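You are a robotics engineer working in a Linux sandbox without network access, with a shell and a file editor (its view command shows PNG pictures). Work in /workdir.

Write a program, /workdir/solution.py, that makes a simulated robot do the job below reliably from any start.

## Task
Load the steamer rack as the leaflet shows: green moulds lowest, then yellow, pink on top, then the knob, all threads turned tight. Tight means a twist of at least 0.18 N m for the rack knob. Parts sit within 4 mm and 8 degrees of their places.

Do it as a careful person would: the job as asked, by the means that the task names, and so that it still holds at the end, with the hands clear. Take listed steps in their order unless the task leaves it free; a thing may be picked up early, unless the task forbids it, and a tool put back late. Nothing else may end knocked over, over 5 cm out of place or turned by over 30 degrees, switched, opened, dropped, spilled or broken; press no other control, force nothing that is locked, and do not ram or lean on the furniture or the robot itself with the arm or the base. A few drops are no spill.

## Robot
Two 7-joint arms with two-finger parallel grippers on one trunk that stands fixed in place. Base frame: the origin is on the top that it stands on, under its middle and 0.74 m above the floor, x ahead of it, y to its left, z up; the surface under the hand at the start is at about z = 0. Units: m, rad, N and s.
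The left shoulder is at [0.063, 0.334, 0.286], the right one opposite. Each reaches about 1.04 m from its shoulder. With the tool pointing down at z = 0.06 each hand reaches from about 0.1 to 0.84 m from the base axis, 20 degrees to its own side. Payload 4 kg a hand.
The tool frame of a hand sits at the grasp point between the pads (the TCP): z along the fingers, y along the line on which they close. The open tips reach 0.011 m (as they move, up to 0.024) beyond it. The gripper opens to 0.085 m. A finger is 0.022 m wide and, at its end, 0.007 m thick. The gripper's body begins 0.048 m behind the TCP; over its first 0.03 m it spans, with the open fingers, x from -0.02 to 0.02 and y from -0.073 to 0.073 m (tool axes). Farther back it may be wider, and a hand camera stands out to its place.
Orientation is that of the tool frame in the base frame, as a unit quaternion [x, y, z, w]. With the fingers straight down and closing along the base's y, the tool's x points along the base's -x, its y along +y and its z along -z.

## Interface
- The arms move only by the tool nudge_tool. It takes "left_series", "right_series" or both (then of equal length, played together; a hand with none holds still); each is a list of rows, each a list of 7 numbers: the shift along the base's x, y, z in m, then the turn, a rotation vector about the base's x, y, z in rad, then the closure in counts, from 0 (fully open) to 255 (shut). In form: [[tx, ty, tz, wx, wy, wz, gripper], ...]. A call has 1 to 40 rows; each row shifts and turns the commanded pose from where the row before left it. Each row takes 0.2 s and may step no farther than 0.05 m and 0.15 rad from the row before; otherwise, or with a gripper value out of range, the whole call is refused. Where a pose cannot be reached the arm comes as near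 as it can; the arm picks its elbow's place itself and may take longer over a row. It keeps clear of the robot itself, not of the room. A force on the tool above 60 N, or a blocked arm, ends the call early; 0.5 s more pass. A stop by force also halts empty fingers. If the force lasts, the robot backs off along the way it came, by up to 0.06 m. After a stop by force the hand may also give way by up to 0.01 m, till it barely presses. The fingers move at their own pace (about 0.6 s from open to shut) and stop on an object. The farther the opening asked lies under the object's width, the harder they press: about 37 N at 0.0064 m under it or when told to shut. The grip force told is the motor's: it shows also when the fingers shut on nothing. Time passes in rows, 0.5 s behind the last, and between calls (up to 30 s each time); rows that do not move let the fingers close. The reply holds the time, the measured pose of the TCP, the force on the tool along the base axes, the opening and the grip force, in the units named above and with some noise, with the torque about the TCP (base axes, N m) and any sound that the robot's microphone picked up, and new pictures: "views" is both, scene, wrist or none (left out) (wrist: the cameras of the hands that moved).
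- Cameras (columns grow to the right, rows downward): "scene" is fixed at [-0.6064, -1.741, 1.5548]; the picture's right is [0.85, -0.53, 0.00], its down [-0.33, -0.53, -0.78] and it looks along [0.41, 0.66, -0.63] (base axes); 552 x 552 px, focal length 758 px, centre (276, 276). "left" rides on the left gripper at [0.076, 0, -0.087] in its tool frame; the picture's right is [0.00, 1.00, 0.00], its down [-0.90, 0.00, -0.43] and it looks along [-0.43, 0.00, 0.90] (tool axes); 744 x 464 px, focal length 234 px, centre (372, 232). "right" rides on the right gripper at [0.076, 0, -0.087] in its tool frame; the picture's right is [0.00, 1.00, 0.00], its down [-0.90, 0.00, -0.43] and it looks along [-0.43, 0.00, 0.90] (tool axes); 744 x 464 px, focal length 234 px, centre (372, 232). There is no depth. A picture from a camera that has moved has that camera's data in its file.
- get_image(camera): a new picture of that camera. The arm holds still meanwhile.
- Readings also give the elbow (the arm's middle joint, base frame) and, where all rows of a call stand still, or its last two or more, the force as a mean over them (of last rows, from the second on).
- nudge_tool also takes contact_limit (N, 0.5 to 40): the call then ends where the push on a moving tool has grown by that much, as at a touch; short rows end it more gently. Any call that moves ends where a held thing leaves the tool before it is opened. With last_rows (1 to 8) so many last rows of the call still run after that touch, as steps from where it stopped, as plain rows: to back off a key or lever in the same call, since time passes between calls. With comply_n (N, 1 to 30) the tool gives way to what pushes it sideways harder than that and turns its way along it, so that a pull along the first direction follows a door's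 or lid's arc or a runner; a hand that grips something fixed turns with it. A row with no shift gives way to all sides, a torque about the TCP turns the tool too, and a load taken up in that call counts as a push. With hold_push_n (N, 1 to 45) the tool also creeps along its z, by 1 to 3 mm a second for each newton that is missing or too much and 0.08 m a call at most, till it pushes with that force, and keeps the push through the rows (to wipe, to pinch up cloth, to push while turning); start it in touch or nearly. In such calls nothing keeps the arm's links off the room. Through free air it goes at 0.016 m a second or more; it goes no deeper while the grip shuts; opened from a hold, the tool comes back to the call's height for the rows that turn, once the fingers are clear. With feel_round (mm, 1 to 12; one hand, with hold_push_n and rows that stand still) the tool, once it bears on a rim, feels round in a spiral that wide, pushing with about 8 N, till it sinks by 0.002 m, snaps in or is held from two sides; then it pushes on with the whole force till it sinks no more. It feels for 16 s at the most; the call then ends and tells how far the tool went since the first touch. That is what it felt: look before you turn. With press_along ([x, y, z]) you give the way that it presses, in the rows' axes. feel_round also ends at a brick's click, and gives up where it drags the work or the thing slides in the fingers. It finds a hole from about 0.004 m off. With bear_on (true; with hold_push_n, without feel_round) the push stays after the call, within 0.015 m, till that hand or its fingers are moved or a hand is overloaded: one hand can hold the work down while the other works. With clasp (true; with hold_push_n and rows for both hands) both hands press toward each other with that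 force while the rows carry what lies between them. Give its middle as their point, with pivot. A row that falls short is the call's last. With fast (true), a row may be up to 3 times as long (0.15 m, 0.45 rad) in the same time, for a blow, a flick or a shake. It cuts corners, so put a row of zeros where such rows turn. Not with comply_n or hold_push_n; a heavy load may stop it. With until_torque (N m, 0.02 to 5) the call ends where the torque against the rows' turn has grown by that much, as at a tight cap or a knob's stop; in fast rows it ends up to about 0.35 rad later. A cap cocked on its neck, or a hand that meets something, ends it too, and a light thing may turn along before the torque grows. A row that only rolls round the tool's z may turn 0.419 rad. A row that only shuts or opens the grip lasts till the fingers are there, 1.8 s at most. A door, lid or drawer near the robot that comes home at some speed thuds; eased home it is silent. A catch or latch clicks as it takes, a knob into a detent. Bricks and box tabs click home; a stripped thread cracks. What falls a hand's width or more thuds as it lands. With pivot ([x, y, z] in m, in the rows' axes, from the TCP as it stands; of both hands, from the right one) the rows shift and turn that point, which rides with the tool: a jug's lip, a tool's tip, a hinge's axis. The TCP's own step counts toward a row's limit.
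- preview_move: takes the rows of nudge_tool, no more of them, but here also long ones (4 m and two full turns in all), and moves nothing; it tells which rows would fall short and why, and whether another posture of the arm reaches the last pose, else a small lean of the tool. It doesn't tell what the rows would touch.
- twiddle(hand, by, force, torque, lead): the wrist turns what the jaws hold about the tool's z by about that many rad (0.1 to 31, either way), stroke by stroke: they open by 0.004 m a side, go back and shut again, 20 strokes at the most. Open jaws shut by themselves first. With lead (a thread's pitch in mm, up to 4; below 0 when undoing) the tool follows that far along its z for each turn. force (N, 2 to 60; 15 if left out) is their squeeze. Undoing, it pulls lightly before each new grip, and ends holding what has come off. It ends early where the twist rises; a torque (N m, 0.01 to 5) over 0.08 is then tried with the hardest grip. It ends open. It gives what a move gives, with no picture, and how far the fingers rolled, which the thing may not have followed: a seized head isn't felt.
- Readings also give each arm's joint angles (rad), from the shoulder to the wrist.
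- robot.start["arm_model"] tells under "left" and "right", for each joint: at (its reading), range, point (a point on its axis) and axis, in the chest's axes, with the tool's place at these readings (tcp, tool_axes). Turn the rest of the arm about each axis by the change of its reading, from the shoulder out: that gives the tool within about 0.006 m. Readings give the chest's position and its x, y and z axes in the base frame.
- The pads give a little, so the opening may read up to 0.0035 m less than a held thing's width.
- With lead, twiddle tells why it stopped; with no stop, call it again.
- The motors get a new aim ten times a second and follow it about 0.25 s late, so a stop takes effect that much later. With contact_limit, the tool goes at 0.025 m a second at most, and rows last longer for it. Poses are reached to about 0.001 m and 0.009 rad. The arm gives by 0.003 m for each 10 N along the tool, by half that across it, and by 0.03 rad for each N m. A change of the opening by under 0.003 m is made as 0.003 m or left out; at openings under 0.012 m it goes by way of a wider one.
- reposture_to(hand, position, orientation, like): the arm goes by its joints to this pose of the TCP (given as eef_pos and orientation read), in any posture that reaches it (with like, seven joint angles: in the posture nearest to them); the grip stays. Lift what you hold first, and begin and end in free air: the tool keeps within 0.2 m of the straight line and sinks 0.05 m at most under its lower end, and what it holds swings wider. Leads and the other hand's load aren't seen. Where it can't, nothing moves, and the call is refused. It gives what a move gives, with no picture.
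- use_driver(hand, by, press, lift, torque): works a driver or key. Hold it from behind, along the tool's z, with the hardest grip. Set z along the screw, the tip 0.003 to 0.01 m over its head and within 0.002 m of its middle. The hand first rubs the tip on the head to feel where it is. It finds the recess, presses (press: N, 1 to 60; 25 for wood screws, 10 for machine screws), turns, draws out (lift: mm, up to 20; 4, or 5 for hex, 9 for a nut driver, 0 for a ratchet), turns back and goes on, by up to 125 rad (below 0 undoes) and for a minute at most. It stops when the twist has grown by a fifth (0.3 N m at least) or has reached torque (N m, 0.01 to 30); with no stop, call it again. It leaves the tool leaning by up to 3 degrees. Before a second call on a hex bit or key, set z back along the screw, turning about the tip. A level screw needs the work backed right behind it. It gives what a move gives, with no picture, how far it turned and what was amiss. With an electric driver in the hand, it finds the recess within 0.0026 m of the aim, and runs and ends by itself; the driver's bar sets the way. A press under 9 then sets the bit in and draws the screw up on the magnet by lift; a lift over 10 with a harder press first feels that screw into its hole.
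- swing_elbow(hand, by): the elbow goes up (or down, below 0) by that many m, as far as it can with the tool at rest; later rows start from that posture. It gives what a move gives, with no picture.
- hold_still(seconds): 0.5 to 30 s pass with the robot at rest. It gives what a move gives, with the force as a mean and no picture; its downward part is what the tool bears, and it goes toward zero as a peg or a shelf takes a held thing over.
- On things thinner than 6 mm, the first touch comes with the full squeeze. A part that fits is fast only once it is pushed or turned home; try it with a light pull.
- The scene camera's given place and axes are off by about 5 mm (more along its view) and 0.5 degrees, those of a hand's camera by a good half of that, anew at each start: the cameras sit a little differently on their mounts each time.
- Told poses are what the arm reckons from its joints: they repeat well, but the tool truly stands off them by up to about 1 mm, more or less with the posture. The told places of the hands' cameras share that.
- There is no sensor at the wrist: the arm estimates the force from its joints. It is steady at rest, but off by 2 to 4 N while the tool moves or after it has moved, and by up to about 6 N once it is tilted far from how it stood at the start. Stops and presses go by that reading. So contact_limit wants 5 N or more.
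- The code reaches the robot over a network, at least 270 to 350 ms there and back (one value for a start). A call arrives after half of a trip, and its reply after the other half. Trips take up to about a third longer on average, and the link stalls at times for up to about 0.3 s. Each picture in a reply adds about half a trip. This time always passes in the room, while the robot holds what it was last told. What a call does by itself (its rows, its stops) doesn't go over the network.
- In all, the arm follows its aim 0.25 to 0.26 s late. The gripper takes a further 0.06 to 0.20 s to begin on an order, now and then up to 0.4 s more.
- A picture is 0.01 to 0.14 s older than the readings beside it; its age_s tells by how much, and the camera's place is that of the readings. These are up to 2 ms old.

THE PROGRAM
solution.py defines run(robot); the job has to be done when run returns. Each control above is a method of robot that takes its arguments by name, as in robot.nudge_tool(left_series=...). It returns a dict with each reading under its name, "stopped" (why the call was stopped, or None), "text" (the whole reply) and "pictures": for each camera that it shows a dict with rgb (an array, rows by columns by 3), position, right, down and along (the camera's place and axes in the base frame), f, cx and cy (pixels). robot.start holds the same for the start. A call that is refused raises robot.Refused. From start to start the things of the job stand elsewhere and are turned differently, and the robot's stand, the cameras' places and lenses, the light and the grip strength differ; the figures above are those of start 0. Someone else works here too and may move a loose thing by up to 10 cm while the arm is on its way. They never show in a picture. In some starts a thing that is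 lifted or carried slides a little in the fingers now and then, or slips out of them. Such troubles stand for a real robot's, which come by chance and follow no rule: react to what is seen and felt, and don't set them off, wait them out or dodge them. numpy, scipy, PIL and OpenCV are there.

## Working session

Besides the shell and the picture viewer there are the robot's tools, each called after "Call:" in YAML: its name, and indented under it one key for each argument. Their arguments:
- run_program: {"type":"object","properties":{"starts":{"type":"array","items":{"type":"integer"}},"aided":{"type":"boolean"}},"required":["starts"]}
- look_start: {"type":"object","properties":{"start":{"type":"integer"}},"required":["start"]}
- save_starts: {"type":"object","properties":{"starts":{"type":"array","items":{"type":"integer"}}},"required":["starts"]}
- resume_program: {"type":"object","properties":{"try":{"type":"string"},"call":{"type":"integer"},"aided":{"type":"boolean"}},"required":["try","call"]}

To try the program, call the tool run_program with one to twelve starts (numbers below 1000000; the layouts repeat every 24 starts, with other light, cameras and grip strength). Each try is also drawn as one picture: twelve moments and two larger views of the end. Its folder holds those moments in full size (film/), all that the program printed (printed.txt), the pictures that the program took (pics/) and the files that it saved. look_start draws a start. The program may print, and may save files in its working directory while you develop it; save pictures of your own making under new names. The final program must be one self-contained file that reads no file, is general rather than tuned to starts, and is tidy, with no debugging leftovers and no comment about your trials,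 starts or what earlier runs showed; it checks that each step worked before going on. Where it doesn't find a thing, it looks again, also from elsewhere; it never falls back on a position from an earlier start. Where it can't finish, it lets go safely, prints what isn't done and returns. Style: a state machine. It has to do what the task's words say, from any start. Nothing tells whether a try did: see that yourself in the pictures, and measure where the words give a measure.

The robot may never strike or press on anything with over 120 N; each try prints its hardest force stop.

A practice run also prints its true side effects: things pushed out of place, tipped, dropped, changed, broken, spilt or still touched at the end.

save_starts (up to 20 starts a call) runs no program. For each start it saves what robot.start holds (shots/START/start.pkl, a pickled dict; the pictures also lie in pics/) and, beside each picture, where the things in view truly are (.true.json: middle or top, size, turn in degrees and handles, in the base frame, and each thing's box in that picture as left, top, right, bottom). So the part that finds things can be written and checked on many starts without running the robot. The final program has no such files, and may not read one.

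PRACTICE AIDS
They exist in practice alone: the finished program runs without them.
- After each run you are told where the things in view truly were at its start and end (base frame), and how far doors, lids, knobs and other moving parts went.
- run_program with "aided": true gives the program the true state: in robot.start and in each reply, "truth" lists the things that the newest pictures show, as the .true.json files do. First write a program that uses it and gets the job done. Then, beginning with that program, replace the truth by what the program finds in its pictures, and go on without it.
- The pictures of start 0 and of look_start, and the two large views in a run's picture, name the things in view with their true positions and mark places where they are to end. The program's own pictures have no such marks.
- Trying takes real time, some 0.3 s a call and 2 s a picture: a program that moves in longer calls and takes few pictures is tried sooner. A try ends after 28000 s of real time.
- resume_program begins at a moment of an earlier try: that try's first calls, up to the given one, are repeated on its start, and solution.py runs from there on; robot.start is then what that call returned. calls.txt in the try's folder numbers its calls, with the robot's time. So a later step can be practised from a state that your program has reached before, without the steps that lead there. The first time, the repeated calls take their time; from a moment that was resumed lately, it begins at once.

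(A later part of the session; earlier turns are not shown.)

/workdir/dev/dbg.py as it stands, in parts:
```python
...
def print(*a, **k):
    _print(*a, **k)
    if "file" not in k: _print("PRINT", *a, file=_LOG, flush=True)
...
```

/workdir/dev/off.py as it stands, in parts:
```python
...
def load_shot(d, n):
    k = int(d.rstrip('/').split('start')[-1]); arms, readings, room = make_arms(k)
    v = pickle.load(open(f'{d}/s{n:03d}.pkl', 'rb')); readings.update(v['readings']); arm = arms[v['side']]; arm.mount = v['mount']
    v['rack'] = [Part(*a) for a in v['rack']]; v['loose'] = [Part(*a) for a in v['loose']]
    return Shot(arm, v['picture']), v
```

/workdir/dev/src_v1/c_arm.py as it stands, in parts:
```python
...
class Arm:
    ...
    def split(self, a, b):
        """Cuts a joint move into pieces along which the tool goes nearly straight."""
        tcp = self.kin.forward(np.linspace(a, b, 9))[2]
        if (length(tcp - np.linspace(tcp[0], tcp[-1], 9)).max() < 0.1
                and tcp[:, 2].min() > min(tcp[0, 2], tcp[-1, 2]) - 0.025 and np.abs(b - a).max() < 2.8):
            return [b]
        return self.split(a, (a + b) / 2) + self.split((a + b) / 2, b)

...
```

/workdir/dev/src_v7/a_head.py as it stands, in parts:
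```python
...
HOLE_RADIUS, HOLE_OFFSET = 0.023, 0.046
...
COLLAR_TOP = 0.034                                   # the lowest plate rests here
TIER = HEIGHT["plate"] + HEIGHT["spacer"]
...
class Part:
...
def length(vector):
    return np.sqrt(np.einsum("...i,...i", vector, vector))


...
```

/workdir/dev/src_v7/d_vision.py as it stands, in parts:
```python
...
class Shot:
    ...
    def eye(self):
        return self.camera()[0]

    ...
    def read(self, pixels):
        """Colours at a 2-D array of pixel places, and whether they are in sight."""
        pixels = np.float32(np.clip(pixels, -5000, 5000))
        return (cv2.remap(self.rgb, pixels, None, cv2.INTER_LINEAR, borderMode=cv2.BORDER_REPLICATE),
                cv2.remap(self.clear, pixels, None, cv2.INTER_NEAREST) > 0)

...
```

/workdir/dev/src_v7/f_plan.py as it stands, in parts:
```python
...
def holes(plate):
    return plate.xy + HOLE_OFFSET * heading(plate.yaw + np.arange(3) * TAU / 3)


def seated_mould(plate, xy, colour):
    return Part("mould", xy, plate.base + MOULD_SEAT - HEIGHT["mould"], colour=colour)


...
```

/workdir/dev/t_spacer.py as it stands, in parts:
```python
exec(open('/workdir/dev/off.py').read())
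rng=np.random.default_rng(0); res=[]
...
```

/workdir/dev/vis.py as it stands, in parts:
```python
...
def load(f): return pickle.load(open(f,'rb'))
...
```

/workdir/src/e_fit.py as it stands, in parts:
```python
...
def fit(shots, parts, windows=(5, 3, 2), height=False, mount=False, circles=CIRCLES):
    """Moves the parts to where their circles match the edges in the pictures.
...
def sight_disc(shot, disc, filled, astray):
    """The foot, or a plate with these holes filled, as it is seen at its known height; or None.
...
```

```bash
cd /workdir; export OMP_NUM_THREADS=1; cat > dev/t_cockset.py <<'EOF'
# collect pictures of complete tiers, with the truth
exec(open('/workdir/dev/off.py').read())
out=[]
for d in sorted(sum((glob.glob(f'/workdir/runs/{a}_*') for a in ('024','029','036','037','038','039','040')),[])):
    for f in sorted(glob.glob(d+'/s*.pkl')):
        v=pickle.load(open(f,'rb')); n=int(f[-7:-4])
        if not v.get('truth') or v.get('foot') is None or 'move' not in v: continue
        ok=(v['state']=='check' and v['move']['part'][0]=='mould') or (v['state']=='seat')
        if not ok: continue
        near=[t for t in v['truth'] if 'centre' in t and length(v['foot']-t['centre'][:2])<.07]
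        pl=[t for t in near if t['name'].endswith('plate')]
        if not pl: continue
        pl=max(pl,key=lambda t:t['centre'][2]); ms=[t for t in near if t['name'].endswith('mould') and -.014<t['centre'][2]-pl['centre'][2]<.01]
        out.append((d,n,pl,ms))
pickle.dump(out,open('/tmp/cockset.pkl','wb')); print(len(out),Counter(len(o[3]) for o in out),Counter(m['tilt'] for o in out if len(o[3])==3 for m in o[3]))
EOF
python3 dev/t_cockset.py; cat > dev/t_cock.py <<'EOF'
exec(open('/workdir/dev/off.py').read())
res=[]
for d,n,pl,ms in pickle.load(open('/tmp/cockset.pkl','rb')):
    if len(ms)<3: continue
    shot,v=load_shot(d,n); base=COLLAR_TOP+TIER*round((pl['centre'][2]-.044)/TIER)
    plate=sight_disc(shot,Part('plate',v['foot'].copy(),base,math.radians(pl['yaw']+90)),[0,1,2],False)
    if plate is None: print('no plate',d,n); continue
    for h in holes(plate):
        t=min(ms,key=lambda m:length(h-m['centre'][:2])); m=seated_mould(plate,h.copy(),''); s0=fit([shot],[replace(m)],(2,))[0]; s=fit([shot],[m],(5,3,2))[0]
        m2=replace(m); s2=fit([shot],[m2],(3,2),True)[0]
        rad=(h-plate.xy)/HOLE_OFFSET; e=m.xy-h; ray=(h-shot.eye[:2])/(shot.eye[2]-m.top)
        res.append((t['tilt'],length(e)*1e3,e@rad*1e3,e@(-rad[1],rad[0])*1e3,s0,s,(m2.base-m.base)*1e3,length(ray),e@ray/length(ray)*1e3,int(d.split('start')[1]),n))
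res=np.array(res); np.save('/tmp/cock.npy',res); np.set_printoptions(precision=2)
up=res[res[:,0]<=1]; print(len(up)); print(np.percentile(up[:,1:9],[1,5,50,95,99,100],axis=0))
print(up[np.argsort(-up[:,1])[:10]]); c=res[res[:,0]>=3]; print(c[np.argsort(c[:,0])])
EOF
time python3 dev/t_cock.py
```

```text
537 Counter({3: 197, 2: 176, 1: 164}) Counter({0: 513, 8: 21, 5: 16, 4: 15, 38: 12, 6: 4, 30: 3, 9: 3, 29: 2, 7: 1, 13: 1})
513
[[ 0.11 -2.21 -2.28  0.3   0.52 -2.33  0.03 -3.3 ]
 [ 0.22 -1.65 -1.38  0.41  0.58 -1.41  0.08 -1.98]
 [ 0.91 -0.41  0.02  0.67  0.75  2.07  0.3  -0.71]
 [ 2.03  0.9   1.12  0.83  0.9   7.97  0.74  0.4 ]
 [ 3.31  1.74  1.55  0.88  0.93  9.97  0.82  0.89]
 [ 4.22  2.11  2.02  0.92  0.96 11.16  0.86  1.19]]
[[  0.     4.22  -2.7   -3.24   0.42   0.93  -2.08   0.32  -4.21  25.    18.  ]
 [  0.     4.02  -2.65  -3.03   0.5    0.88  -2.31   0.31  -4.02  58.    18.  ]
 [  0.     3.75  -2.18  -3.05   0.63   0.83   5.03   0.33  -3.73  63.    19.  ]
 [  0.     3.6   -3.06  -1.89   0.53   0.77   3.04   0.31  -3.6  202.    18.  ]
 [  0.     3.58  -2.83  -2.19   0.68   0.83   7.43   0.35  -3.56 207.    19.  ]
 [  0.     3.35  -2.    -2.69   0.73   0.88   0.64   0.34  -3.33  34.    19.  ]
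 [  0.     3.07  -2.36  -1.97   0.57   0.76   7.68   0.3   -3.05  64.    19.  ]
 [  0.     3.06  -2.03  -2.29   0.48   0.86   1.19   0.33  -3.06 203.    25.  ]
 [  0.     3.01  -1.38  -2.68   0.74   0.96   2.64   0.32  -2.87  59.    18.  ]
 [  0.     2.89  -2.19  -1.89   0.45   0.79   1.05   0.33  -2.89  28.    18.  ]]
[[  4.     1.33  -1.16  -0.65   0.72   0.72   1.45   0.36  -1.28  61.    35.  ]
 [  4.     0.87   0.86   0.08   0.77   0.65   6.82   0.64   0.73 207.    34.  ]
 [  4.     1.59  -1.3    0.92   0.6    0.7    8.68   0.23  -1.57 208.    19.  ]
 [  4.     1.7   -1.49   0.82   0.63   0.72   6.27   0.22  -1.69 208.    18.  ]
 [  4.     1.74  -1.42   1.01   0.58   0.58   8.39   0.23  -1.71 208.    20.  ]
 [  4.     1.52  -1.32   0.74   0.65   0.67   7.84   0.23  -1.51 208.    24.  ]
 [  4.     2.04  -1.7    1.14   0.57   0.7    7.41   0.23  -2.01 208.    22.  ]
 [  4.     1.75  -1.59   0.72   0.62   0.63   8.11   0.23  -1.75 208.    21.  ]
 [  4.     1.78  -1.47   1.01   0.55   0.62   7.92   0.23  -1.76 208.    23.  ]
 [  4.     1.78  -1.54   0.89   0.58   0.67   9.06   0.23  -1.77 208.    26.  ]
 [  4.     1.52  -1.31   0.77   0.58   0.6    8.55   0.23  -1.51 208.    25.  ]
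 [  4.     1.57  -1.37   0.75   0.65   0.65   8.77   0.24  -1.57 208.    27.  ]
 [  4.     1.51  -1.3   -0.77   0.75   0.53  10.16   0.23  -1.5  211.    22.  ]
 [  4.     1.56  -1.34   0.79   0.65   0.6    8.7    0.23  -1.55 208.    29.  ]
 [  4.     1.67  -1.43   0.87   0.63   0.67   8.01   0.23  -1.66 208.    28.  ]
 [  5.     0.86   0.86   0.03   0.75   0.77   2.89   0.06   0.86 208.    26.  ]
 [  5.     1.08   0.56   0.93   0.67   0.83   2.87   0.07  -0.3  211.    27.  ]
 [  5.     1.18   0.47   1.09   0.65   0.88   1.92   0.09  -0.5  211.    28.  ]
 [  5.     1.11   0.64   0.91   0.57   0.85   2.81   0.08  -0.22 211.    29.  ]
 [  5.     0.92   0.55   0.74   0.65   0.78   2.48   0.08  -0.2  211.    26.  ]
 [  5.     0.92   0.47   0.79   0.67   0.82   2.71   0.09  -0.28 211.    22.  ]
 [  5.     1.     0.64   0.77   0.68   0.9    3.43   0.09  -0.14 211.    25.  ]
 [  5.     1.02   0.56   0.85   0.68   0.85   2.45   0.08  -0.27 211.    24.  ]
 [  5.     1.06   0.55   0.91   0.65   0.87   1.69   0.09  -0.32 211.    23.  ]
 [  5.     0.86   0.58   0.63   0.73   0.85   2.22   0.09  -0.05 211.    18.  ]
 [  5.     0.96   0.55   0.79   0.62   0.92   2.06   0.09  -0.18 211.    20.  ]
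 [  5.     0.92   0.46   0.8    0.72   0.8    2.13   0.08  -0.28 211.    21.  ]
 [  5.     1.12   0.48   1.01   0.7    0.87   2.39   0.09  -0.43 211.    19.  ]
 [  5.     1.13   0.41  -1.06   0.65   0.77   4.63   0.09   1.11  92.    20.  ]
 [  5.     1.4    0.63  -1.25   0.52   0.62   7.73   0.32   0.92  92.    20.  ]
 [  5.     4.33  -4.1   -1.39   0.64   0.77   2.8    0.31  -4.22  54.    21.  ]
 [  6.     0.78   0.77   0.1    0.83   0.77   2.1    0.06   0.78 208.    25.  ]
 [  6.     0.42   0.22   0.35   0.7    0.72   8.78   0.21  -0.12  44.    23.  ]
 [  6.     1.9   -0.6    1.8    0.58   0.63  11.29   0.21  -1.78  44.    22.  ]
 [  6.     0.73  -0.19   0.7    0.57   0.53   6.82   0.13  -0.73  44.    21.  ]
 [  7.     1.2   -0.03   1.2    0.58   0.57   5.1    0.33  -0.26  44.    20.  ]
 [  8.     2.19  -1.31  -1.75   0.75   0.55  11.22   0.22  -2.04  56.    21.  ]
 [  8.     0.85  -0.25  -0.81   0.68   0.72   5.58   0.08   0.27  56.    20.  ]
 [  8.     0.69   0.67   0.12   0.78   0.82   3.33   0.07   0.68 208.    24.  ]
 [  8.     0.96  -0.34  -0.9    0.68   0.77   5.35   0.08   0.26  56.    21.  ]
 [  8.     2.66  -2.27   1.38   0.7    0.47  12.51   0.2   -2.53 200.    25.  ]
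 [  8.     2.84  -2.84  -0.06   0.35   0.72   1.97   0.38  -2.43 210.    48.  ]
 [  8.     1.35  -1.22   0.58   0.7    0.52  12.32   0.21  -1.26 200.    24.  ]
 [  8.     1.43  -1.43  -0.02   0.65   0.58   9.92   0.27  -1.4  200.    23.  ]
 [  8.     1.48   0.44   1.41   0.6    0.62  11.5    0.29   0.38  82.    19.  ]
 [  8.     0.89  -0.09   0.88   0.82   0.87   5.14   0.16   0.54  82.    18.  ]
 [  8.     1.43   0.51   1.34   0.67   0.65  11.85   0.29   0.45  82.    18.  ]
 [  8.     0.96   0.06  -0.95   0.7    0.8    5.36   0.08   0.66  56.    24.  ]
 [  8.     1.08   0.27   1.04   0.68   0.72  10.31   0.29   0.2   82.    21.  ]
 [  8.     0.96  -0.16   0.94   0.82   0.88   5.39   0.16   0.54  82.    20.  ]
 [  8.     0.85  -0.23   0.82   0.78   0.83   5.32   0.16   0.39  82.    19.  ]
 [  8.     0.86  -0.22   0.83   0.82   0.78   5.42   0.17   0.43  82.    23.  ]
 [  8.     1.06  -0.17   1.05   0.67   0.83   5.58   0.16   0.61  82.    22.  ]
 [  8.     1.21   0.5    1.1    0.65   0.62  12.29   0.29   0.45  82.    22.  ]
 [  8.     0.63  -0.25   0.58   0.73   0.73   5.39   0.17   0.22  82.    21.  ]
 [  8.     0.96   0.31   0.91   0.72   0.63   7.46   0.29   0.27  82.    23.  ]
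 [  8.     1.17   0.36   1.11   0.65   0.6   11.29   0.29   0.31  82.    20.  ]
 [  9.     1.54  -0.85  -1.29   0.73   0.57  11.37   0.22  -1.41  56.    20.  ]
 [  9.     0.96  -0.14  -0.95   0.75   0.75   6.26   0.08   0.49  56.    22.  ]
 [  9.     0.87  -0.08  -0.86   0.65   0.83   6.05   0.08   0.49  56.    23.  ]
 [ 13.     0.5   -0.5    0.02   0.52   0.48  13.25   0.23  -0.42  56.    19.  ]
 [ 29.     1.66   1.4   -0.89   0.52   0.6   10.78   0.23   0.68  56.    23.  ]
 [ 29.     1.3    0.41   1.23   0.55   0.57   9.84   0.23   1.06 211.    26.  ]
 [ 30.     1.01   0.87  -0.5    0.57   0.65   8.14   0.23   0.45  56.    22.  ]
 [ 30.     0.82   0.82  -0.06   0.57   0.67   5.72   0.42   0.79 210.    33.  ]
 [ 30.     0.8    0.6   -0.54   0.62   0.63   9.57   0.22   0.2   56.    24.  ]
 [ 38.     0.79  -0.64  -0.46   0.42   0.6    2.81   0.25  -0.76 208.    28.  ]
 [ 38.     1.02  -0.57  -0.85   0.55   0.6    3.38   0.24  -0.82 208.    21.  ]
 [ 38.     0.59  -0.29  -0.51   0.55   0.53   3.2    0.25  -0.45 208.    27.  ]
 [ 38.     0.89  -0.62  -0.63   0.48   0.5    1.71   0.24  -0.81 208.    29.  ]
 [ 38.     0.57  -0.4   -0.41   0.48   0.63   2.49   0.24  -0.51 208.    25.  ]
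 [ 38.     0.87  -0.49  -0.71   0.5    0.57   2.91   0.24  -0.69 208.    18.  ]
 [ 38.     0.72  -0.62  -0.38   0.5    0.57   4.05   0.24  -0.71 208.    19.  ]
 [ 38.     0.53  -0.44  -0.3    0.57   0.57   2.16   0.24  -0.52 208.    22.  ]
 [ 38.     0.97  -0.78  -0.57   0.5    0.58   1.39   0.24  -0.93 208.    20.  ]
 [ 38.     0.22  -0.14   0.17   0.67   0.7    2.82   0.24  -0.07 208.    26.  ]
 [ 38.     1.11  -0.84  -0.73   0.43   0.53   2.79   0.25  -1.04 208.    23.  ]
 [ 38.     0.57  -0.35  -0.45   0.53   0.53  -0.12   0.24  -0.49 208.    24.  ]]
real	0m32.556s
user	0m31.988s
sys	0m0.472s
```

```bash
cd /workdir; grep -n -B14 -A6 "arm was blocked" runs/040_start54/log.txt | cut -c1-290 | head -60
```

```text
474-  #325 t707.9 r other {'by': -0.054526102493548056} pos [0.1353 0.0104 0.2554] F [0.5, 1.4, 1.5] M [-0.35, 0.18, -0.02] open 0.068 grip 0.0 q [ 0.46  0.96 -1.94  1.91  0.97  1.66 -1.73] stop None 
475-  #326 t711.7 r 15 {} pos [0.0967 0.0735 0.255 ] F [1.7, 0.5, 0.5] M [-0.12, 0.04, 0.02] open 0.068 grip 0.1 q [ 0.75  0.75 -1.45  1.63  0.79  1.54 -2.78] stop None 
476-  #327 shot s027 right
477-    truth near rack: [('gremo', [0.223, 0.035, 0.036], -125.0, 0), ('gremo', [0.199, -0.042, 0.036], 138.0, 0), ('gremo', [0.145, 0.02, 0.036], 173.0, 0), ('stepl', [0.189, 0.005, 0.044], -48.0, 0)]
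478-  fit plate n1 -> [0.1887 0.0064] base 0.0340 yaw 48.1 d [1.2 0.5 0. ] match [0.81]
479-  fit plate n1 -> [0.1887 0.0064] base 0.0340 yaw 41.8 d [-0.  0.  0.] match [0.67]
480-  disc plate (array([1.2, 0.5]), 0.1)
481-!!  check Trouble('the green mould is not seen in its place')
482-PRINT check: the green mould is not seen in its place
483-== recover (rack 2)
484-  #328 t713.3 r 1 {} pos [0.0969 0.0734 0.2549] F [1.7, 0.5, 0.5] M [-0.13, 0.03, 0.02] open 0.068 grip 0.1 q [ 0.75  0.75 -1.45  1.63  0.79  1.54 -2.78] stop None 
485-== search (rack 2)
486-  #329 shot s028 right
487-    truth near rack: [('gremo', [0.223, 0.035, 0.036], -125.0, 0), ('gremo', [0.199, -0.042, 0.036], 138.0, 0), ('gremo', [0.145, 0.02, 0.036], 173.0, 0), ('stepl', [0.189, 0.005, 0.044], -48.0, 0)]
488:  #330 t716.9 r 33 {} pos [0.1387 0.0584 0.2519] F [1.3, 0.7, 0.5] M [-0.11, 0.1, -0.08] open 0.068 grip 0.0 q [ 0.62  0.69 -1.4   1.67  0.73  1.47 -2.72] stop stopped in row 7 (right hand): the arm was blocked (forearm on something outside); the commanded pose is now the measured one 
489:PRINT parking: the right hand did not arrive: stopped in row 7 (right hand): the arm was blocked (forearm on something outside); the commanded pose is now the measured one
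490-  #331 t721.5 l 17 {} pos [0.2675 0.1996 0.2651] F [0.2, -1.0, 1.7] M [0.26, 0.21, 0.14] open 0.0392 grip 0.1 q [ 1.23 -0.07  0.7   2.06 -0.01  1.22  2.61] stop None ['hardest press of base, trunk or arm so far: 46 N', 'stops so far: 1']
491-  #332 shot s029 left
492-    truth near rack: [('gremo', [0.223, 0.035, 0.036], -125.0, 0), ('gremo', [0.199, -0.042, 0.036], 138.0, 0), ('gremo', [0.145, 0.02, 0.036], 173.0, 0), ('stepl', [0.189, 0.005, 0.044], -48.0, 0)]
493-  fit green mould n1 -> [0.2209 0.0285] base 0.0040 yaw 0.0 d [0.1 0.6 0. ] match [0.63]
494-  NOTICED [('foot', [0.189, 0.006]), ('pink mould', [0.335, -0.162]), ('yellow mould', [0.258, -0.162]), ('yellow mould', [0.335, -0.24]), ('plate', [0.347, 0.286]), ('knob', [0.35, 0.139]), ('plate', [0.206, 0.368]), ('spacer', [0.351, 0.48]), ('pink mould', [0.061, -0.203]), ('spacer
495-== choose (rack 2)
```

```bash
cd /workdir; wc -l src/*.py; cat src/a_head.py src/b_kin.py
```

```text
  137 src/a_head.py
  217 src/b_kin.py
  455 src/c_arm.py
  167 src/d_vision.py
  173 src/e_fit.py
   69 src/e_tipped.py
  206 src/f_plan.py
  559 src/g_job.py
 1983 total
"""Loads the steamer rack as its leaflet shows.

Order of work: plate, three green moulds, spacer, plate, three yellow moulds, spacer, plate,
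three pink moulds, knob.  Every part is round, so it is found and measured by fitting circles
to the hand cameras' pictures.  Every move is first played through on a model of arms and room.
Lengths are in m and angles in rad, in the base frame unless a comment says otherwise.
"""
import math
from collections import Counter
from dataclasses import dataclass, field, replace
from itertools import islice, product

import cv2
import numpy as np
from scipy.optimize import least_squares
from scipy.spatial.distance import cdist
from scipy.spatial.transform import Rotation

TAU = 2 * math.pi
UP = np.array([0.0, 0.0, 1.0])
AZIMUTHS = np.radians(np.arange(-180, 180, 15))

# ---------------------------------------------------------------------------------- the parts

MOULD_COLOURS = ("green", "yellow", "pink")          # from the lowest tier to the top one
RADIUS = {"mould": 0.026, "plate": 0.075, "spacer": 0.011, "knob": 0.019, "foot": 0.07}
HEIGHT = {"mould": 0.034, "plate": 0.020, "spacer": 0.026, "knob": 0.040, "foot": 0.162}
TRAY_FLOOR = 0.004
SHEET = 0.003                                        # thickness of a plate
HUB_RADIUS, BORE_RADIUS, ROD_RADIUS = 0.012, 0.00575, 0.005
HOLE_RADIUS, HOLE_OFFSET = 0.023, 0.046
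VENT_RADIUS = 0.0027
VENTS = ((0.034, 0.0), (0.048, 0.0), (0.062, 0.0), (0.066, 0.2443), (0.066, -0.2443))
COLLAR_TOP = 0.034                                   # the lowest plate rests here
TIER = HEIGHT["plate"] + HEIGHT["spacer"]
MOULD_SEAT = 0.019                                   # a seated mould's rim above its plate's underside
ROD_TOP = HEIGHT["foot"]
STRAYING = 0.14                                      # how far a part is taken to get by itself


class Trouble(Exception):
    """A step did not work out; the state machine decides what to do about it."""


@dataclass(eq=False)
class Part:
    kind: str
    xy: np.ndarray
    base: float = 0.0                                # height of its underside
    yaw: float = 0.0                                 # the way from a plate's hub to a hole, or to a lying part's top
    colour: str = ""
    tip: float = 0.0                                 # by how much it has fallen over
    views: list = field(default_factory=list)        # pictures taken since it has stood there

    @property
    def top(self):
        return self.base + (2 * RADIUS[self.kind] if self.lying else HEIGHT[self.kind])

    @property
    def lying(self):
        """Whether it is on its side; its place is then the middle of its widest piece."""
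        return 0 < self.tip < math.pi

    @property
    def racked(self):
        """Whether it is up on the rack, and not on the table or a tray."""
        return bool(self.base > 0.012)

    @property
    def name(self):
        return f"{self.colour} {self.kind}".strip()


# ------------------------------------------------------------------------------ small geometry

def wrap(angle, period=TAU):
    return (angle + period / 2) % period - period / 2


def heading(angle):
    return np.stack([np.cos(angle), np.sin(angle)], -1)


def bearing(vector):
    return np.arctan2(vector[..., 1], vector[..., 0])


def length(vector):
    return np.sqrt(np.einsum("...i,...i", vector, vector))


def cross(a, b):
    return a[..., [1, 2, 0]] * b[..., [2, 0, 1]] - a[..., [2, 0, 1]] * b[..., [1, 2, 0]]


def turn(axis, angle):
    """Rotation matrices about the x (0), y (1) or z (2) axis."""
    angle = np.asarray(angle, float)
    i, j = (axis + 1) % 3, (axis + 2) % 3
    matrix = np.zeros(angle.shape + (3, 3))
    matrix[..., axis, axis] = 1
    matrix[..., i, i] = matrix[..., j, j] = np.cos(angle)
    matrix[..., j, i] = np.sin(angle)
    matrix[..., i, j] = -np.sin(angle)
    return matrix


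def transposed(matrix):
    return np.swapaxes(matrix, -1, -2)


def tool_axes(pose):
    """A pose is (x, y, z, azimuth, tilt).  The fingers close level and across the azimuth; the
    wrist leans by the tilt towards the azimuth, and the camera is on the side away from it."""
    return turn(2, pose[..., 3]) @ turn(1, pose[..., 4]) @ np.diag([-1.0, 1.0, -1.0])


def resample(corners, step, swing, ease=False):
    """Poses along a polyline of poses, at most about `step` and `swing` apart."""
    corners = np.asarray(corners, float)
    delta = np.diff(corners, axis=0)
    cost = np.maximum(length(delta[:, :3]) / step, length(delta[:, 3:]) / swing) + 1e-9
    reach = np.r_[0, np.cumsum(cost)]
    share = np.linspace(0, 1, math.ceil(reach[-1] * (1.5 if ease else 1)) + 1)
    if ease:
        share = share * share * (3 - 2 * share)
    return np.stack([np.interp(share * reach[-1], reach, column) for column in corners.T], -1)


def raised(pose, by):
    return pose + np.array([0, 0, by, 0, 0])


def turned(pose, by):
    return pose + np.array([0, 0, 0, by, 0])


# ---------------------------------------------------------------------------------- kinematics

class Kinematics:
    """One arm's chain.  All methods take whole arrays of postures or poses."""

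    def __init__(self, model, chest):
        self.at = np.array(model["at"])
        self.low, self.high = np.array(model["range"]).T
        points, axes = np.array(model["point"]) + chest, np.array(model["axis"])
        axes /= length(axes)[:, None]
        self.hinges = np.stack([np.c_[points, np.ones(7)], np.c_[axes, np.zeros(7)]], -1)
        self.twists = np.zeros((7, 4, 4))
        self.twists[:, :3, :3] = cross(np.eye(3), axes[:, None])
        self.twists[:, :3, 3] = cross(points, axes)
        self.tool = np.r_[np.c_[np.array(model["tool_axes"]).T, model["tcp"] + chest], [(0, 0, 0, 1)]]
        joints, axes, tcp, self.upright_tool = self.forward(np.zeros(7))
        self.sense = np.sign(axes.sum(1))
        self.shoulder = np.r_[joints[0, :2], joints[1, 2]]
        self.upper, self.fore, self.reach = np.diff(np.r_[joints[[1, 3, 5], 2], tcp[2]])

    def forward(self, q):
        """Joint points, joint axes, TCP and tool axes."""
        angle = (q - self.at)[..., None, None]
        frames = np.eye(4) + np.sin(angle) * self.twists + (1 - np.cos(angle)) * (self.twists @ self.twists)
        for i in range(1, 7):
            frames[..., i, :, :] = frames[..., i - 1, :, :] @ frames[..., i, :, :]
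        hinges, tool = frames @ self.hinges, frames[..., 6, :3, :] @ self.tool
        return hinges[..., :3, 0], hinges[..., :3, 1], tool[..., 3], tool[..., :3]

    def jacobian(self, q):
        """The tool's motion for each joint (7 by 6), the elbow's rise for each, TCP and tool axes."""
        joints, hinges, tcp, tool = self.forward(q)
        rise = cross(hinges, joints[..., 3:4, :] - joints)[..., 2] * (np.arange(7) < 3)
        return np.concatenate([cross(hinges, tcp[..., None, :] - joints), hinges], -1), rise, tcp, tool

    def step(self, q, position, axes):
        """The least joint change towards a tool pose, as the arm itself makes it; the miss before it;
        and the joint change that lifts the elbow most with the tool at rest."""
        jacobian, rise, tcp, tool = self.jacobian(q)
        miss = np.concatenate([position - tcp, 0.5 * cross(transposed(tool), transposed(axes)).sum(-2)], -1)
        wanted = np.concatenate([miss[..., None], transposed(jacobian) @ rise[..., None]], -1)
        change = jacobian @ np.linalg.solve(transposed(jacobian) @ jacobian + 1e-6 * np.eye(6), wanted)
        return q + change[..., 0], length(miss), rise - change[..., 1]

    def follow(self, q, poses):
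        """The postures that rows along these poses lead through; NaN once the arm falls short."""
        track = []
        for position, axes in zip(poses[..., :3], tool_axes(poses)):
            moved = self.step(self.step(q, position, axes)[0], position, axes)[0]
            q = np.where(np.abs(moved - q).max(-1, keepdims=True) < 0.5, moved, np.nan)
            track.append(q)
        return np.array(track)

    def swings(self, q, leeway):
        """The postures on the elbow's way down and on its way up, with the tool at rest.

        They are NaN near the top of its circle: it stops short of it, and might leave it either way."""
        _, _, position, axes = self.forward(q)
        way, least_rate = np.array([[-1.0], [1.0]]), np.array([[0.02], [0.034]]) - 0.03 * leeway
        q, track, going, before = np.stack([q, q]), [], True, 0
        for _ in range(14):
            q, _, lift = self.step(q, position, axes)
            rate = length(lift)
            free = lift * (way / (rate + 1e-9))[..., None]
            going = going & (rate > least_rate) & ((free * before).sum(-1) >= 0)
            track.append(np.where(going[..., None], q, np.nan))
            q, before = q + 0.17 * free, free
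        return np.array(track)

    def agility(self, q):
        """How far a posture is from those in which the hand cannot move in some direction."""
        jacobian = self.jacobian(q)[0]
        return np.sqrt(np.abs(np.linalg.eigvalsh(transposed(jacobian) @ jacobian)[..., 0]))

    def postures(self, poses):
        """For each pose, postures over a range of elbow places; NaN where there is none."""
        position, axes = poses[:, None, :3], tool_axes(poses)[:, None]
        span = position - self.reach * axes[..., 2] - self.shoulder
        far = length(span)[..., None]
        along = (self.upper ** 2 - self.fore ** 2 + far ** 2) / (2 * far)
        side = cross(span, UP)
        side /= length(side)[..., None] + 1e-9
        swivel = np.radians(np.arange(-96, 97, 12))[:, None]
        ring = np.cos(swivel) * cross(side, span / far) + np.sin(swivel) * side
        elbow = span / far * along + np.sqrt(np.maximum(self.upper ** 2 - along ** 2, 0)) * ring
        q1, q2 = bearing(elbow), np.arccos(np.clip(elbow[..., 2] / length(elbow), -1, 1))
        frame = turn(2, q1) @ turn(1, q2)
        fore = (transposed(frame) @ (span - elbow)[..., None])[..., 0]
        q3, q4 = bearing(fore), np.arccos(np.clip(fore[..., 2] / length(fore), -1, 1))
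        rest = transposed(frame @ turn(2, q3) @ turn(1, q4)) @ axes @ self.upright_tool.T
        q5, q6 = bearing(rest[..., 2]), np.arccos(np.clip(rest[..., 2, 2], -1, 1))
        q7 = np.arctan2(rest[..., 2, 1], -rest[..., 2, 0])
        q = np.stack([q1, q2, q3, q4, q5, q6, q7], -1) * self.sense
        moved = self.step(q, position, axes)[0]
        return np.where(np.abs(moved - q).max(-1, keepdims=True) < 0.3, moved, np.nan)

    def slack(self, q):
        """The angle that each joint has left to its limit; the elbow may go closer to being folded."""
        return np.minimum(q - self.low, self.high + 0.1 * (np.arange(7) == 3) - q)

    def elbow_height(self, q):
        return self.forward(q)[0][..., 3, 2]

    def links(self, q):
        """Balls (x, y, z, radius) that cover upper arm and forearm, and the tool's pose."""
        joints, _, tcp, tool = self.forward(q)
        shoulder, elbow, wrist = (joints[..., i, None, :] for i in (1, 3, 5))
        centres = np.concatenate([shoulder + np.array([[0.4], [0.6], [0.8], [1]]) * (elbow - shoulder),
                                  elbow + np.array([[0.25], [0.5], [0.75], [1]]) * (wrist - elbow)], -2)
        radii = np.broadcast_to([0.05, 0.05, 0.055, 0.065, 0.052, 0.048, 0.048, 0.055], centres.shape[:-1])
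        return np.concatenate([centres, radii[..., None]], -1), tcp, tool


# ------------------------------------------------------------------------- the hand's own shape

CAMERA = np.array([0.076, 0.0, -0.087])              # tool frame
FULLY_OPEN = 0.085
PAD_HALF_WIDTH = 0.011
WRIST_BALLS = np.array([(0, 0, -0.25, 0.047), (0, 0, -0.2, 0.047), (0, 0, -0.145, 0.043),
                        (0.055, 0.025, -0.17, 0.025), (0.055, -0.025, -0.17, 0.025)])
BRACKET_BALLS = np.array([(0.077, 0, -0.1, 0.022), (-0.04, 0, -0.105, 0.024)])


def finger_reach(opening):
    """How far the finger tips stand beyond the TCP: they swing out as they close."""
    return math.sqrt(0.057 ** 2 - (opening / 2 - 0.005) ** 2) - 0.0321


def finger_balls(opening):
    """Balls (x, y, z, radius) in the tool frame that cover the fingers and the palm."""
    pad, tip = opening / 2, finger_reach(opening)
    balls = [(x, pad + 0.004, tip - z, 0.004) for x in (-0.0075, 0, 0.0075)
             for z in (0.0035, 0.011, 0.019, 0.027, 0.035)]
    balls += [(0, pad + 0.008, tip - z, 0.007) for z in (0.011, 0.021, 0.031)]
    for x in (-0.011, 0, 0.011):
        balls += [(x, pad + y, tip - 0.044, 0.009) for y in (0.009, 0.022)]
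        balls += [(x, y, z, 0.008) for y, z in np.linspace((pad + 0.008, tip - 0.053), (0.014, -0.08), 4)]
    for x in (-0.005, 0.005):
        balls += [(x, y, z, 0.01) for y, z in np.linspace((pad + 0.028, tip - 0.052), (0.062, -0.072), 3)]
    balls += [(0, 0.008, -0.06, 0.013), (0, 0.024, -0.076, 0.014), (0, 0.042, -0.084, 0.013)]
    balls = np.array(balls)
    return np.vstack([balls, balls * (1, -1, 1, 1)])


def carried(balls, position, axes):
    """Tool-frame balls in the base frame, for any number of tool poses."""
    centres = position[..., None, :] + balls[:, :3] @ transposed(axes)
    return np.concatenate([centres, np.broadcast_to(balls[:, 3:], centres.shape[:-1] + (1,))], -1)


# ------------------------------------------------------------------------------------ the room

FAR = 0.06                                           # gaps wider than this need not be exact


def post_gap(balls, posts):
    """Each ball's distance from the nearest upright cylinder (x, y, radius, bottom, top)."""
    x, y, z, size = np.moveaxis(balls, -1, 0)
    gap = np.full(x.shape, FAR)
    for *middle, radius, bottom, top in posts:
        over = np.maximum(z - top, bottom - z)
        near = over - size < FAR
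        if near.any():
            out, over = np.sqrt((x[near] - middle[0]) ** 2 + (y[near] - middle[1]) ** 2) - radius, over[near]
            apart = np.where((out > 0) & (over > 0), np.sqrt(out ** 2 + over ** 2), np.maximum(out, over))
            gap[near] = np.minimum(gap[near], apart - size[near])
    return gap


def ball_gap(balls, others):
    """Each ball's distance from the nearest of the others."""
    squares = ((balls[..., :3] ** 2).sum(-1)[..., None] + (others[..., None, :, :3] ** 2).sum(-1)
               - 2 * balls[..., :3] @ transposed(others[..., :3]))
    return (np.sqrt(np.abs(squares)) - others[..., None, :, 3]).min(-1) - balls[..., 3]


class Room:
    """The shelf overhead, the two walls, the leaflet and the robot's camera mast.

    Until the trays have been seen, walls and leaflet are taken to be as near as they can be."""
    SHELF_UNDERSIDE = 0.688
    MAST = ((0, 0, 0.058, 0, 0.12), (0.025, 0, 0.04, 0.11, 0.17), (-0.06, 0, 0.05, 0.11, 0.2),
            *((0.04 - 0.235 * z, 0, 0.034, z - 0.06, z + 0.06) for z in np.arange(0.2, 0.9, 0.12)))   # it leans back
    CLUTTER = 0.06                                   # nothing loose on the table is higher
    TRAY_PLACES = np.array([(-0.047, -0.083), (-0.047, 0), (0.094, 0.083)])     # of the plates; x and y each sorted
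    LAST_ROW = 0.081                                 # of the moulds, behind the shelf's front

    def __init__(self):
        self.shelf_front, self.back_wall, self.side_wall = 0.255, 0.64, 0.41
        self.leaflet_front, self.leaflet_side = 0.39, -0.08

    def fit_round(self, parts):
        """Widens the room by what is seen: the plates' tray stands in its corner, and the leaflet
        beside that tray, behind the last row of moulds."""
        plates = np.sort([part.xy for part in parts if part.kind == "plate"], axis=0)
        if len(plates):
            x, y = (plates - self.TRAY_PLACES[-len(plates):]).min(0)
            x = max([x] + sorted(part.xy[0] - self.LAST_ROW for part in parts if part.kind == "mould")[:-2])
            self.shelf_front = max(self.shelf_front, x)
            self.back_wall = max(self.back_wall, x + 0.37)
            self.side_wall = max(self.side_wall, y + 0.31)
            self.leaflet_front = max(self.leaflet_front, x + 0.133)
            self.leaflet_side = min(self.leaflet_side, (plates - self.TRAY_PLACES[:len(plates)])[:, 1].max() - 0.37)

    def is_bare(self, xy, radius):
        """Whether a thing this wide stands here on the strip of table between its edge and the trays."""
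        return -0.38 + radius < xy[0] - self.shelf_front < -0.125 - radius and length(xy) > radius + 0.08 and abs(xy[1]) < 0.45

    def gap(self, balls):
        x, y, z, radius = np.moveaxis(balls, -1, 0)
        before, below = self.shelf_front - x, self.SHELF_UNDERSIDE - z
        shelf = np.where((before > 0) & (below > 0), np.hypot(before, below), np.maximum(before, below))
        leaflet = np.maximum.reduce([0.89 * (self.leaflet_front + 0.5 * z - x), z - 0.27, y - self.leaflet_side])
        nearest = np.minimum.reduce([shelf, leaflet, self.back_wall - x, self.side_wall - y])
        return np.minimum(nearest - radius, post_gap(balls, self.MAST))
```

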